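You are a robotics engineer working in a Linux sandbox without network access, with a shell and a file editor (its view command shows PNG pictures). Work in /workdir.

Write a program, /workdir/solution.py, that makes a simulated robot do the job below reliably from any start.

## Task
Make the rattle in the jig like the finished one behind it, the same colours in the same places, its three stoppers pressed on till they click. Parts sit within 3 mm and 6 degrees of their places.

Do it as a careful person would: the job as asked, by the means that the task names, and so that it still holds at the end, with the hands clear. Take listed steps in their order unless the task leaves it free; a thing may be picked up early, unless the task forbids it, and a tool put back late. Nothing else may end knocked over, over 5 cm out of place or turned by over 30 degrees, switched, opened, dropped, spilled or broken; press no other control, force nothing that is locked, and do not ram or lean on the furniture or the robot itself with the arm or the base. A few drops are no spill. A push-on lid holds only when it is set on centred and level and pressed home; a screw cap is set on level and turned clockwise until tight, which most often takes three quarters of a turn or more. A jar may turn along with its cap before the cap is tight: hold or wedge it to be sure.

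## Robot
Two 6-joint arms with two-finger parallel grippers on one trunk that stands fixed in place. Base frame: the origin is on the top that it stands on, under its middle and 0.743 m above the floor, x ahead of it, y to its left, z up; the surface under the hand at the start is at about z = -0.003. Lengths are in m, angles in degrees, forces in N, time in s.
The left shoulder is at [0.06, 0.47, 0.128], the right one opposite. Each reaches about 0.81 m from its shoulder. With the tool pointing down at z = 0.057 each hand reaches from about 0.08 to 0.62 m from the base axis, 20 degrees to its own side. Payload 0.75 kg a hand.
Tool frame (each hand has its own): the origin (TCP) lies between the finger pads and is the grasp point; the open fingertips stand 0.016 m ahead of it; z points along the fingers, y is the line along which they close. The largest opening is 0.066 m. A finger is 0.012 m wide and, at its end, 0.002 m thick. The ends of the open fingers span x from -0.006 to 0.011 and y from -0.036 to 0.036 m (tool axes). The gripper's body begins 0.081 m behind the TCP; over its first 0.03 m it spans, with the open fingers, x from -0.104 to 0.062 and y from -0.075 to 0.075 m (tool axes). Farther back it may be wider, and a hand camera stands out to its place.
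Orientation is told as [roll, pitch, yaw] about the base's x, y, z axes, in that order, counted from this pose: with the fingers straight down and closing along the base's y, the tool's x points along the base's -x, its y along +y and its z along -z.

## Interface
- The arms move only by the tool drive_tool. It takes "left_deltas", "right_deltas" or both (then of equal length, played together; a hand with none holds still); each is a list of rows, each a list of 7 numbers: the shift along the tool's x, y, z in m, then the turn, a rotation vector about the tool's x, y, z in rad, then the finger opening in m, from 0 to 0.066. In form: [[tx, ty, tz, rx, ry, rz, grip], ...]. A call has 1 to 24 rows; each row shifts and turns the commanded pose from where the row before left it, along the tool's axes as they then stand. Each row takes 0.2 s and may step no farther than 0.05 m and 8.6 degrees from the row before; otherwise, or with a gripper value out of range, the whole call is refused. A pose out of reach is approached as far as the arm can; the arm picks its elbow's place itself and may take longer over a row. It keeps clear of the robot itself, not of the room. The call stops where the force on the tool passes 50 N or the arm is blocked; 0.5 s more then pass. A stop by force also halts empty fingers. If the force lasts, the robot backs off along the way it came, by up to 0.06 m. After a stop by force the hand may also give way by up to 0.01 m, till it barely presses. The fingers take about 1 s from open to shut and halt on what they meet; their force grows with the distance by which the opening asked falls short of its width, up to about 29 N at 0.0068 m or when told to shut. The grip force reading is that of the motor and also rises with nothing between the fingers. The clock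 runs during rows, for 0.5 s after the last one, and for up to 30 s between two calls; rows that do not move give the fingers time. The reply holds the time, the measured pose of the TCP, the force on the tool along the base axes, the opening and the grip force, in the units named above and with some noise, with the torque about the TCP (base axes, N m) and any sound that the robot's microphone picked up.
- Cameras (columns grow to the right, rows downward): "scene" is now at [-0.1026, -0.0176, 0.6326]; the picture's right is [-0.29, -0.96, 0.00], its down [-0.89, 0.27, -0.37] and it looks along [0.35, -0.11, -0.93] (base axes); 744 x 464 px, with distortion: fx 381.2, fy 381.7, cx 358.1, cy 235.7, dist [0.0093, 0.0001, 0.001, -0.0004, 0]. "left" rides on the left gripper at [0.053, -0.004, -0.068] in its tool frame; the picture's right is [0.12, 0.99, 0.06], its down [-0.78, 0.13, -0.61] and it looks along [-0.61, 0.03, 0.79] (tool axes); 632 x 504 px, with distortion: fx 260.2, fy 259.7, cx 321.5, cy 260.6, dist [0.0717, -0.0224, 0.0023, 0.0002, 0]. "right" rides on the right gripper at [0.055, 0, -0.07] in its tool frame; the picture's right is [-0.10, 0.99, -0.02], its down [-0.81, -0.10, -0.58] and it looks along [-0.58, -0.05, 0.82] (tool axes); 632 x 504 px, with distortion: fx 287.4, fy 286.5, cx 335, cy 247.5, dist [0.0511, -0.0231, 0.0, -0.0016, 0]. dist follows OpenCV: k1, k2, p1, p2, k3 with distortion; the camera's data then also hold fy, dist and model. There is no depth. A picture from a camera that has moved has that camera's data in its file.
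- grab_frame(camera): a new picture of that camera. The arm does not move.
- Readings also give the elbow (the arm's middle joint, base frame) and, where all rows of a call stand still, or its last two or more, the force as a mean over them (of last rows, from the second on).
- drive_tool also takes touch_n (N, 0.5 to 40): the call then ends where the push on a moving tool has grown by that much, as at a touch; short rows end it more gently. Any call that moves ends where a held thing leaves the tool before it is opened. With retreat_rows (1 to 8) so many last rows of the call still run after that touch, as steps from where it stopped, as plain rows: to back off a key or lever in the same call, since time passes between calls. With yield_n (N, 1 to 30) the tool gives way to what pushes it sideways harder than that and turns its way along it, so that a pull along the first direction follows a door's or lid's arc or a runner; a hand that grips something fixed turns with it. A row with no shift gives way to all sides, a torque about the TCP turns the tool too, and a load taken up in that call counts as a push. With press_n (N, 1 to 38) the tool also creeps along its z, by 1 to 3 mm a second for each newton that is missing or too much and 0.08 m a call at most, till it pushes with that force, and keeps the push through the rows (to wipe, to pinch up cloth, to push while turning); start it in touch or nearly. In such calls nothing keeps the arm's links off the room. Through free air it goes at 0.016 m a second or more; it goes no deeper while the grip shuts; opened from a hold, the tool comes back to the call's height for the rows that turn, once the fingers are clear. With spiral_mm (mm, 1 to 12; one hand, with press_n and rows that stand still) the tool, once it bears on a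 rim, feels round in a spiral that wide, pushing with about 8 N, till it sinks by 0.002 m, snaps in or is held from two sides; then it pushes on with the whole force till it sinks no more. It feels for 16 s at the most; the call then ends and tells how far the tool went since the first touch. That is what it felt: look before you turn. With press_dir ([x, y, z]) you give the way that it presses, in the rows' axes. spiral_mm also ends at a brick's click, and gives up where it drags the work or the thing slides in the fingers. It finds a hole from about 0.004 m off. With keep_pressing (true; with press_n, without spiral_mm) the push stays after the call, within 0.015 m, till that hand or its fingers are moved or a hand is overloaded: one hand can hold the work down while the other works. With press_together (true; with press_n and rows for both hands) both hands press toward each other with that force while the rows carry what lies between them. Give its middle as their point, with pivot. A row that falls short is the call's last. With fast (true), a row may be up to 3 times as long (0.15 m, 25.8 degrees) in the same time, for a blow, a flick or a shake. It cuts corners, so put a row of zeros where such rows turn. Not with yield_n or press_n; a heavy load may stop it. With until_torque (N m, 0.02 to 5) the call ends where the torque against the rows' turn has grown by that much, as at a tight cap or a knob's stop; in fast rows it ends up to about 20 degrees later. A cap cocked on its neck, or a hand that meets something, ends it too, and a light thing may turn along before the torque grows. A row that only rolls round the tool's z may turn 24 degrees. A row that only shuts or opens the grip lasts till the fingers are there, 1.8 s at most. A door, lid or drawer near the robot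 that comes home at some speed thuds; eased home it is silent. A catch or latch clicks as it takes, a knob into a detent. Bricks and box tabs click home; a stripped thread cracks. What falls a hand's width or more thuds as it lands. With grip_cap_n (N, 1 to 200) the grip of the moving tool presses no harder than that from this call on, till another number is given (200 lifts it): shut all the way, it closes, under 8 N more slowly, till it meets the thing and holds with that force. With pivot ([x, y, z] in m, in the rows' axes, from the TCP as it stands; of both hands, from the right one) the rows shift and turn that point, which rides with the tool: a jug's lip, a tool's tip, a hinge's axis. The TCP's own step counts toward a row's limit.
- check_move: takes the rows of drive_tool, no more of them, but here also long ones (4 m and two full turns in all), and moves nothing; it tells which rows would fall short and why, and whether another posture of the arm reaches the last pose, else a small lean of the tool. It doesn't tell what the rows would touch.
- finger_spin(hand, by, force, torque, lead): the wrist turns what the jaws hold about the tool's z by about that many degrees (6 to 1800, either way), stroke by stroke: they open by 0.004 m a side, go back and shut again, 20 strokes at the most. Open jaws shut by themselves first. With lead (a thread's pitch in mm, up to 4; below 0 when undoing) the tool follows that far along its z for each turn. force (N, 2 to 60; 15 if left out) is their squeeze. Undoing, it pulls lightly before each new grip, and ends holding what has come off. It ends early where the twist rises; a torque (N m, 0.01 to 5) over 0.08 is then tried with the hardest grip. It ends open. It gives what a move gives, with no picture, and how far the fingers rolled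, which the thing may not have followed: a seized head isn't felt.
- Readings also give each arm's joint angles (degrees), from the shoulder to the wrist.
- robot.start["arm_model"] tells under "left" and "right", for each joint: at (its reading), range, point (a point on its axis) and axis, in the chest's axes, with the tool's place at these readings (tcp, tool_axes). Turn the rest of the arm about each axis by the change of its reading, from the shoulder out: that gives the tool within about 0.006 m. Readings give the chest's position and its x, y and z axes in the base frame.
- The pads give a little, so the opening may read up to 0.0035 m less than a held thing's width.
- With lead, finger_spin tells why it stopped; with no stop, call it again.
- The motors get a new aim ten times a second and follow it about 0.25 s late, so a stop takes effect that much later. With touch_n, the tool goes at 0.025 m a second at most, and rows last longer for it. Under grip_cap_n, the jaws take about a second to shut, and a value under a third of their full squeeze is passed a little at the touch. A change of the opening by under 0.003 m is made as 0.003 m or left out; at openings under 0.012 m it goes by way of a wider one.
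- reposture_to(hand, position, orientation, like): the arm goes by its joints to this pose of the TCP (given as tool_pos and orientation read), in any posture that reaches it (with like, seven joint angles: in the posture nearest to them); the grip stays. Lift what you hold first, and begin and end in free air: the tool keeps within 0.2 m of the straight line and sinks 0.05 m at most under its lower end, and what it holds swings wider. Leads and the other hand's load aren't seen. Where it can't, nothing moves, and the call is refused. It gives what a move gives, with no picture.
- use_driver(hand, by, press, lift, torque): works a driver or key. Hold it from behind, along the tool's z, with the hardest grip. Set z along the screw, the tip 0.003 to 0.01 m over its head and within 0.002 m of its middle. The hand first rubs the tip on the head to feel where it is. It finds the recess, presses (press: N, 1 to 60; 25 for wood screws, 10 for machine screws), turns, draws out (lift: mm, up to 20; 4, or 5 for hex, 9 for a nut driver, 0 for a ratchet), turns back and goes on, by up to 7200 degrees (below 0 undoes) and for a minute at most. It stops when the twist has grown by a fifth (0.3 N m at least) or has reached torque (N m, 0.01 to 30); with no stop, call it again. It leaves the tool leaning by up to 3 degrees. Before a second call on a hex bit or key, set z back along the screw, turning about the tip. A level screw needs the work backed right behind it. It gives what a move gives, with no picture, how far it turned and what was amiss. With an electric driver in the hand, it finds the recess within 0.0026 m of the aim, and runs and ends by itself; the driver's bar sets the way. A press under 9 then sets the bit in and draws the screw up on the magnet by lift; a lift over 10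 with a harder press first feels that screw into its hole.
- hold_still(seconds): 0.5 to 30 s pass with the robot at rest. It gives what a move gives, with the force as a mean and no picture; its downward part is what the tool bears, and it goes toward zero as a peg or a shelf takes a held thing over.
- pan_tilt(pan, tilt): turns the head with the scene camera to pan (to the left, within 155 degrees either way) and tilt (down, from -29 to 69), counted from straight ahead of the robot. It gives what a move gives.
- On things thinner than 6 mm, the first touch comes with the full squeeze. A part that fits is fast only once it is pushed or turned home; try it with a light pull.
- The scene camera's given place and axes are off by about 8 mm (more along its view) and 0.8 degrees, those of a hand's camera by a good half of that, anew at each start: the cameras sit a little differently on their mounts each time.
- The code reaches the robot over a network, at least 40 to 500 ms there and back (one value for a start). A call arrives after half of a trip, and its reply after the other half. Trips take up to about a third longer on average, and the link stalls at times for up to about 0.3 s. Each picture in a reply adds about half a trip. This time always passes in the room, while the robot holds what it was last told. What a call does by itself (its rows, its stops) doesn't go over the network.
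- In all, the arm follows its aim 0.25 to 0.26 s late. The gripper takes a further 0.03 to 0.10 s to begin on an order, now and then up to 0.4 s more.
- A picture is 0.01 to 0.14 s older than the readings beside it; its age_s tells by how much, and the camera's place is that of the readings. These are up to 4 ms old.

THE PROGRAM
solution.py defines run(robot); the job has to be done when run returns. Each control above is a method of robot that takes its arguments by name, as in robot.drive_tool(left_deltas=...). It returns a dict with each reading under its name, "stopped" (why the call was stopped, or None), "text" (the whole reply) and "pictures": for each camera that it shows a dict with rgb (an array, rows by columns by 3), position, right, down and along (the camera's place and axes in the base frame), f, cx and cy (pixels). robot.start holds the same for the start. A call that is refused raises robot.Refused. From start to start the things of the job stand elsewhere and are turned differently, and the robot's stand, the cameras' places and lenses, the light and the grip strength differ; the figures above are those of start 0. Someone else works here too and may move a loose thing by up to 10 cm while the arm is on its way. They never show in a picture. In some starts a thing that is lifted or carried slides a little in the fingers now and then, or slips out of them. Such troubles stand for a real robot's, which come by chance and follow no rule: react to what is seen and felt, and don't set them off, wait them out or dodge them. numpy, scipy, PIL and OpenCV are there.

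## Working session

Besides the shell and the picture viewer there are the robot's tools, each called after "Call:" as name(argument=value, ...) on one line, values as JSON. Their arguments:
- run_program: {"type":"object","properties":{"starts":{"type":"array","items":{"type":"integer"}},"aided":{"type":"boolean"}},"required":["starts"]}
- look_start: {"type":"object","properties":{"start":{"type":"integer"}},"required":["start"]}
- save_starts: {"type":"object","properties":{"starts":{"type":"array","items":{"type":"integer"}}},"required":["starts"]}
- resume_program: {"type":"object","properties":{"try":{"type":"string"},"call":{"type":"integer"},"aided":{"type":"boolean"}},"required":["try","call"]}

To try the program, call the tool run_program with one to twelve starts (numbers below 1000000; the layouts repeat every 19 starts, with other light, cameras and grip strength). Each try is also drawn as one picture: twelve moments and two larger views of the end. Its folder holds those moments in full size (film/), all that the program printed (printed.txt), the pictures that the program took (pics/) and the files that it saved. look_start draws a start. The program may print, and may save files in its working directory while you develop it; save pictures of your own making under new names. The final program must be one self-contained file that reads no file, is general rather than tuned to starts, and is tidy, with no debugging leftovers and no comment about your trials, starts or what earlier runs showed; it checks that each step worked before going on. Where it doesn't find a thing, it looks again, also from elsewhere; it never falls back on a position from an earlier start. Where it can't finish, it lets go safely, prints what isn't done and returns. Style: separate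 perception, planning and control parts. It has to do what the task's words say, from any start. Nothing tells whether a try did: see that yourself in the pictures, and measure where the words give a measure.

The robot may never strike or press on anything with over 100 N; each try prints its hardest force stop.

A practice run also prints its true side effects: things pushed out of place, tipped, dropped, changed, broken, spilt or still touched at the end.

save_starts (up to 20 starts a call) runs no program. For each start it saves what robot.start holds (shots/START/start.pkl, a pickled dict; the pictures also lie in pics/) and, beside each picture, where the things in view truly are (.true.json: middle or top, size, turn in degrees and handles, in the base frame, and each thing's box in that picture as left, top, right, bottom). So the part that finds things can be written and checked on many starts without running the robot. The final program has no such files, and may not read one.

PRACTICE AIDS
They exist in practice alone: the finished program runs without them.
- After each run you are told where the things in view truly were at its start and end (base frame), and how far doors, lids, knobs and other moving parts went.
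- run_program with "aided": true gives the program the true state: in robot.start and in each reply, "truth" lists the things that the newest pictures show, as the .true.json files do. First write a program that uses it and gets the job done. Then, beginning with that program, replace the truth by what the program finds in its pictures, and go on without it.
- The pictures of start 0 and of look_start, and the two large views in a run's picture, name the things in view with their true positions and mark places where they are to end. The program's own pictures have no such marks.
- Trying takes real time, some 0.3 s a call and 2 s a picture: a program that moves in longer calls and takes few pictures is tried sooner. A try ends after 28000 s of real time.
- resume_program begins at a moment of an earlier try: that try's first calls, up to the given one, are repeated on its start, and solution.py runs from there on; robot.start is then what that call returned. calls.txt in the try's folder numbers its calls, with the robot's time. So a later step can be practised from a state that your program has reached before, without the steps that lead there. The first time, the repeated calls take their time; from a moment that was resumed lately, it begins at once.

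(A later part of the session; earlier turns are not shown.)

View /workdir/dev/v.png

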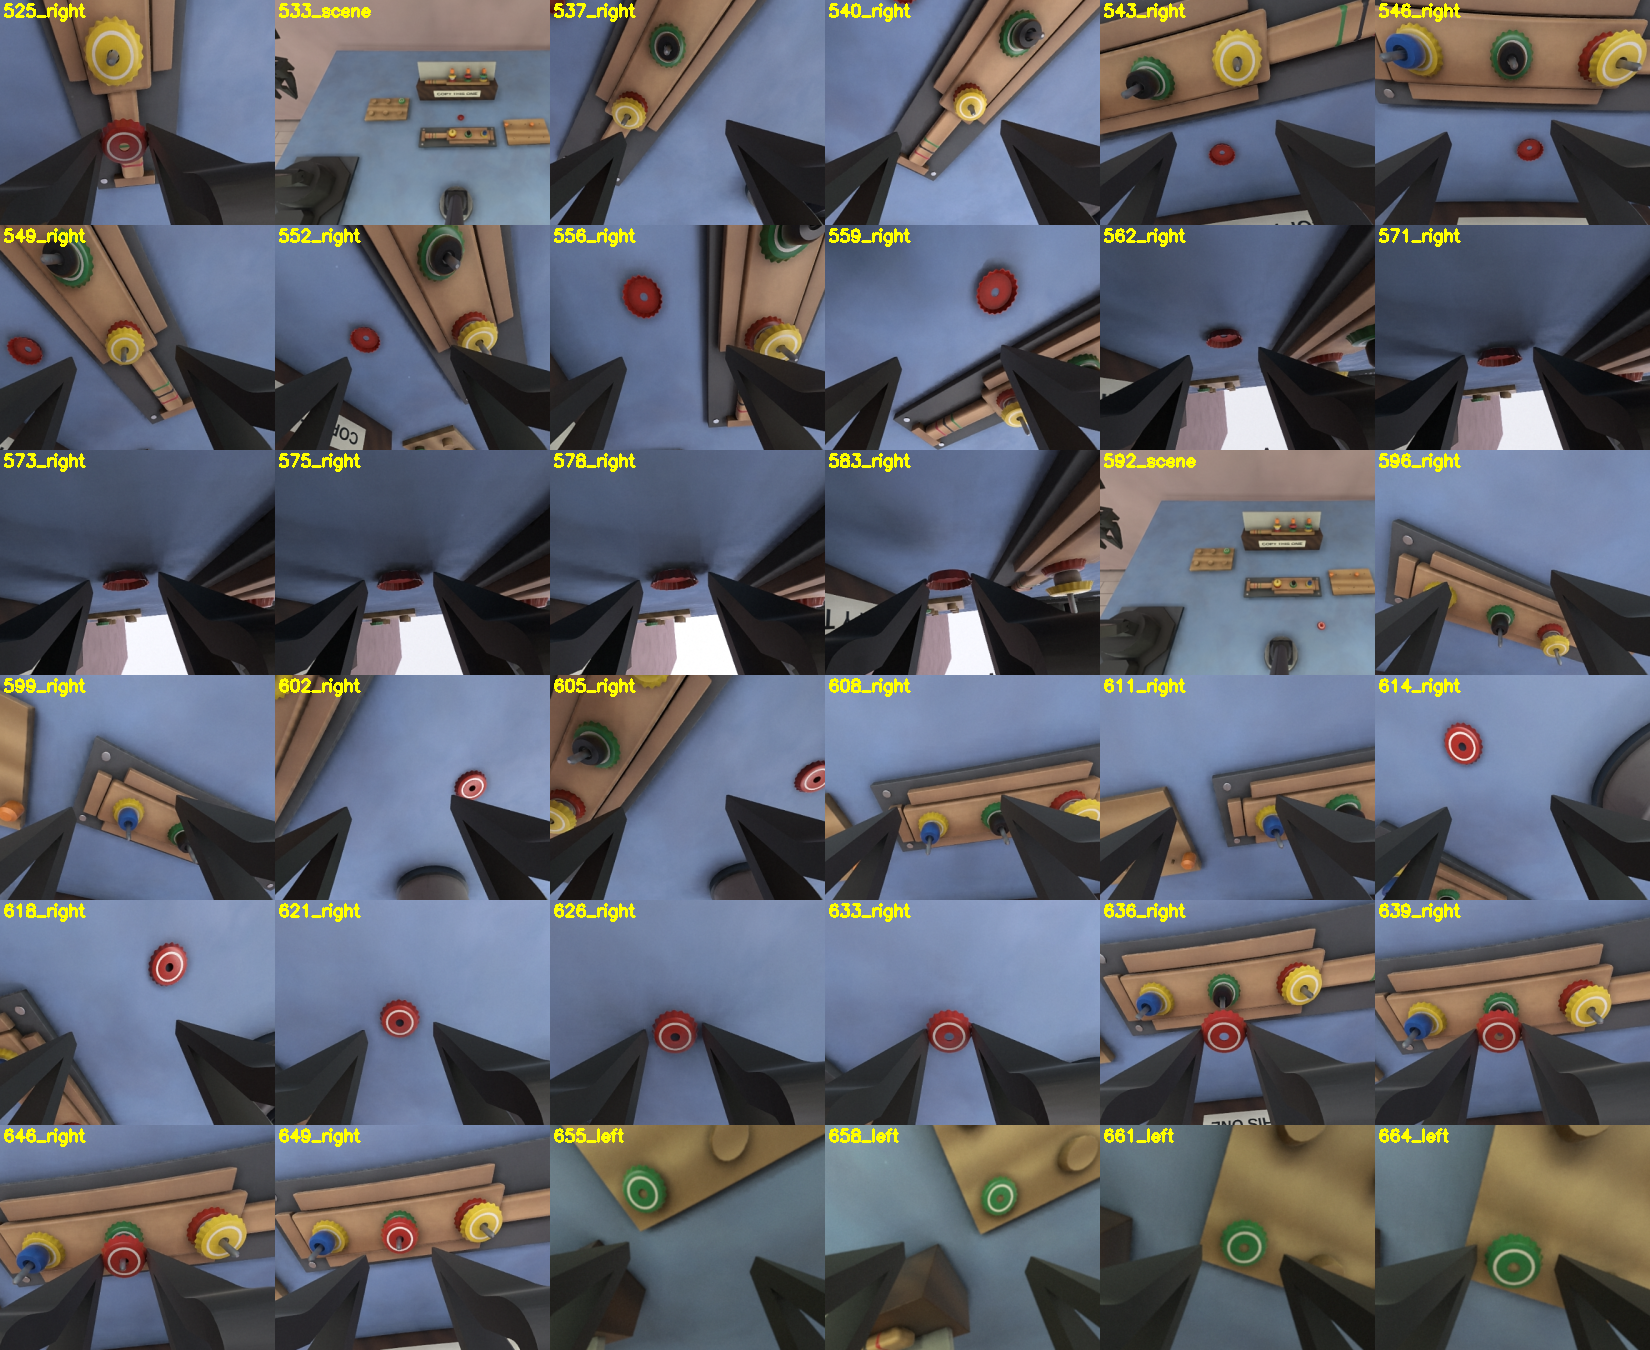

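```bash
cd /workdir && cmp solution.py runs/067_start259/solution.py && python3 -m py_compile solution.py && echo "final file = tried file" && grep -n -E "^(import|from) " solution.py
```

```text
final file = tried file
10:import contextlib
11:import functools
12:import itertools
13:from dataclasses import dataclass, field, replace
15:import cv2
16:import numpy as np
17:from scipy.linalg import block_diag
18:from scipy.ndimage import shift as shift_image, uniform_filter1d
19:from scipy.spatial.transform import Rotation
```

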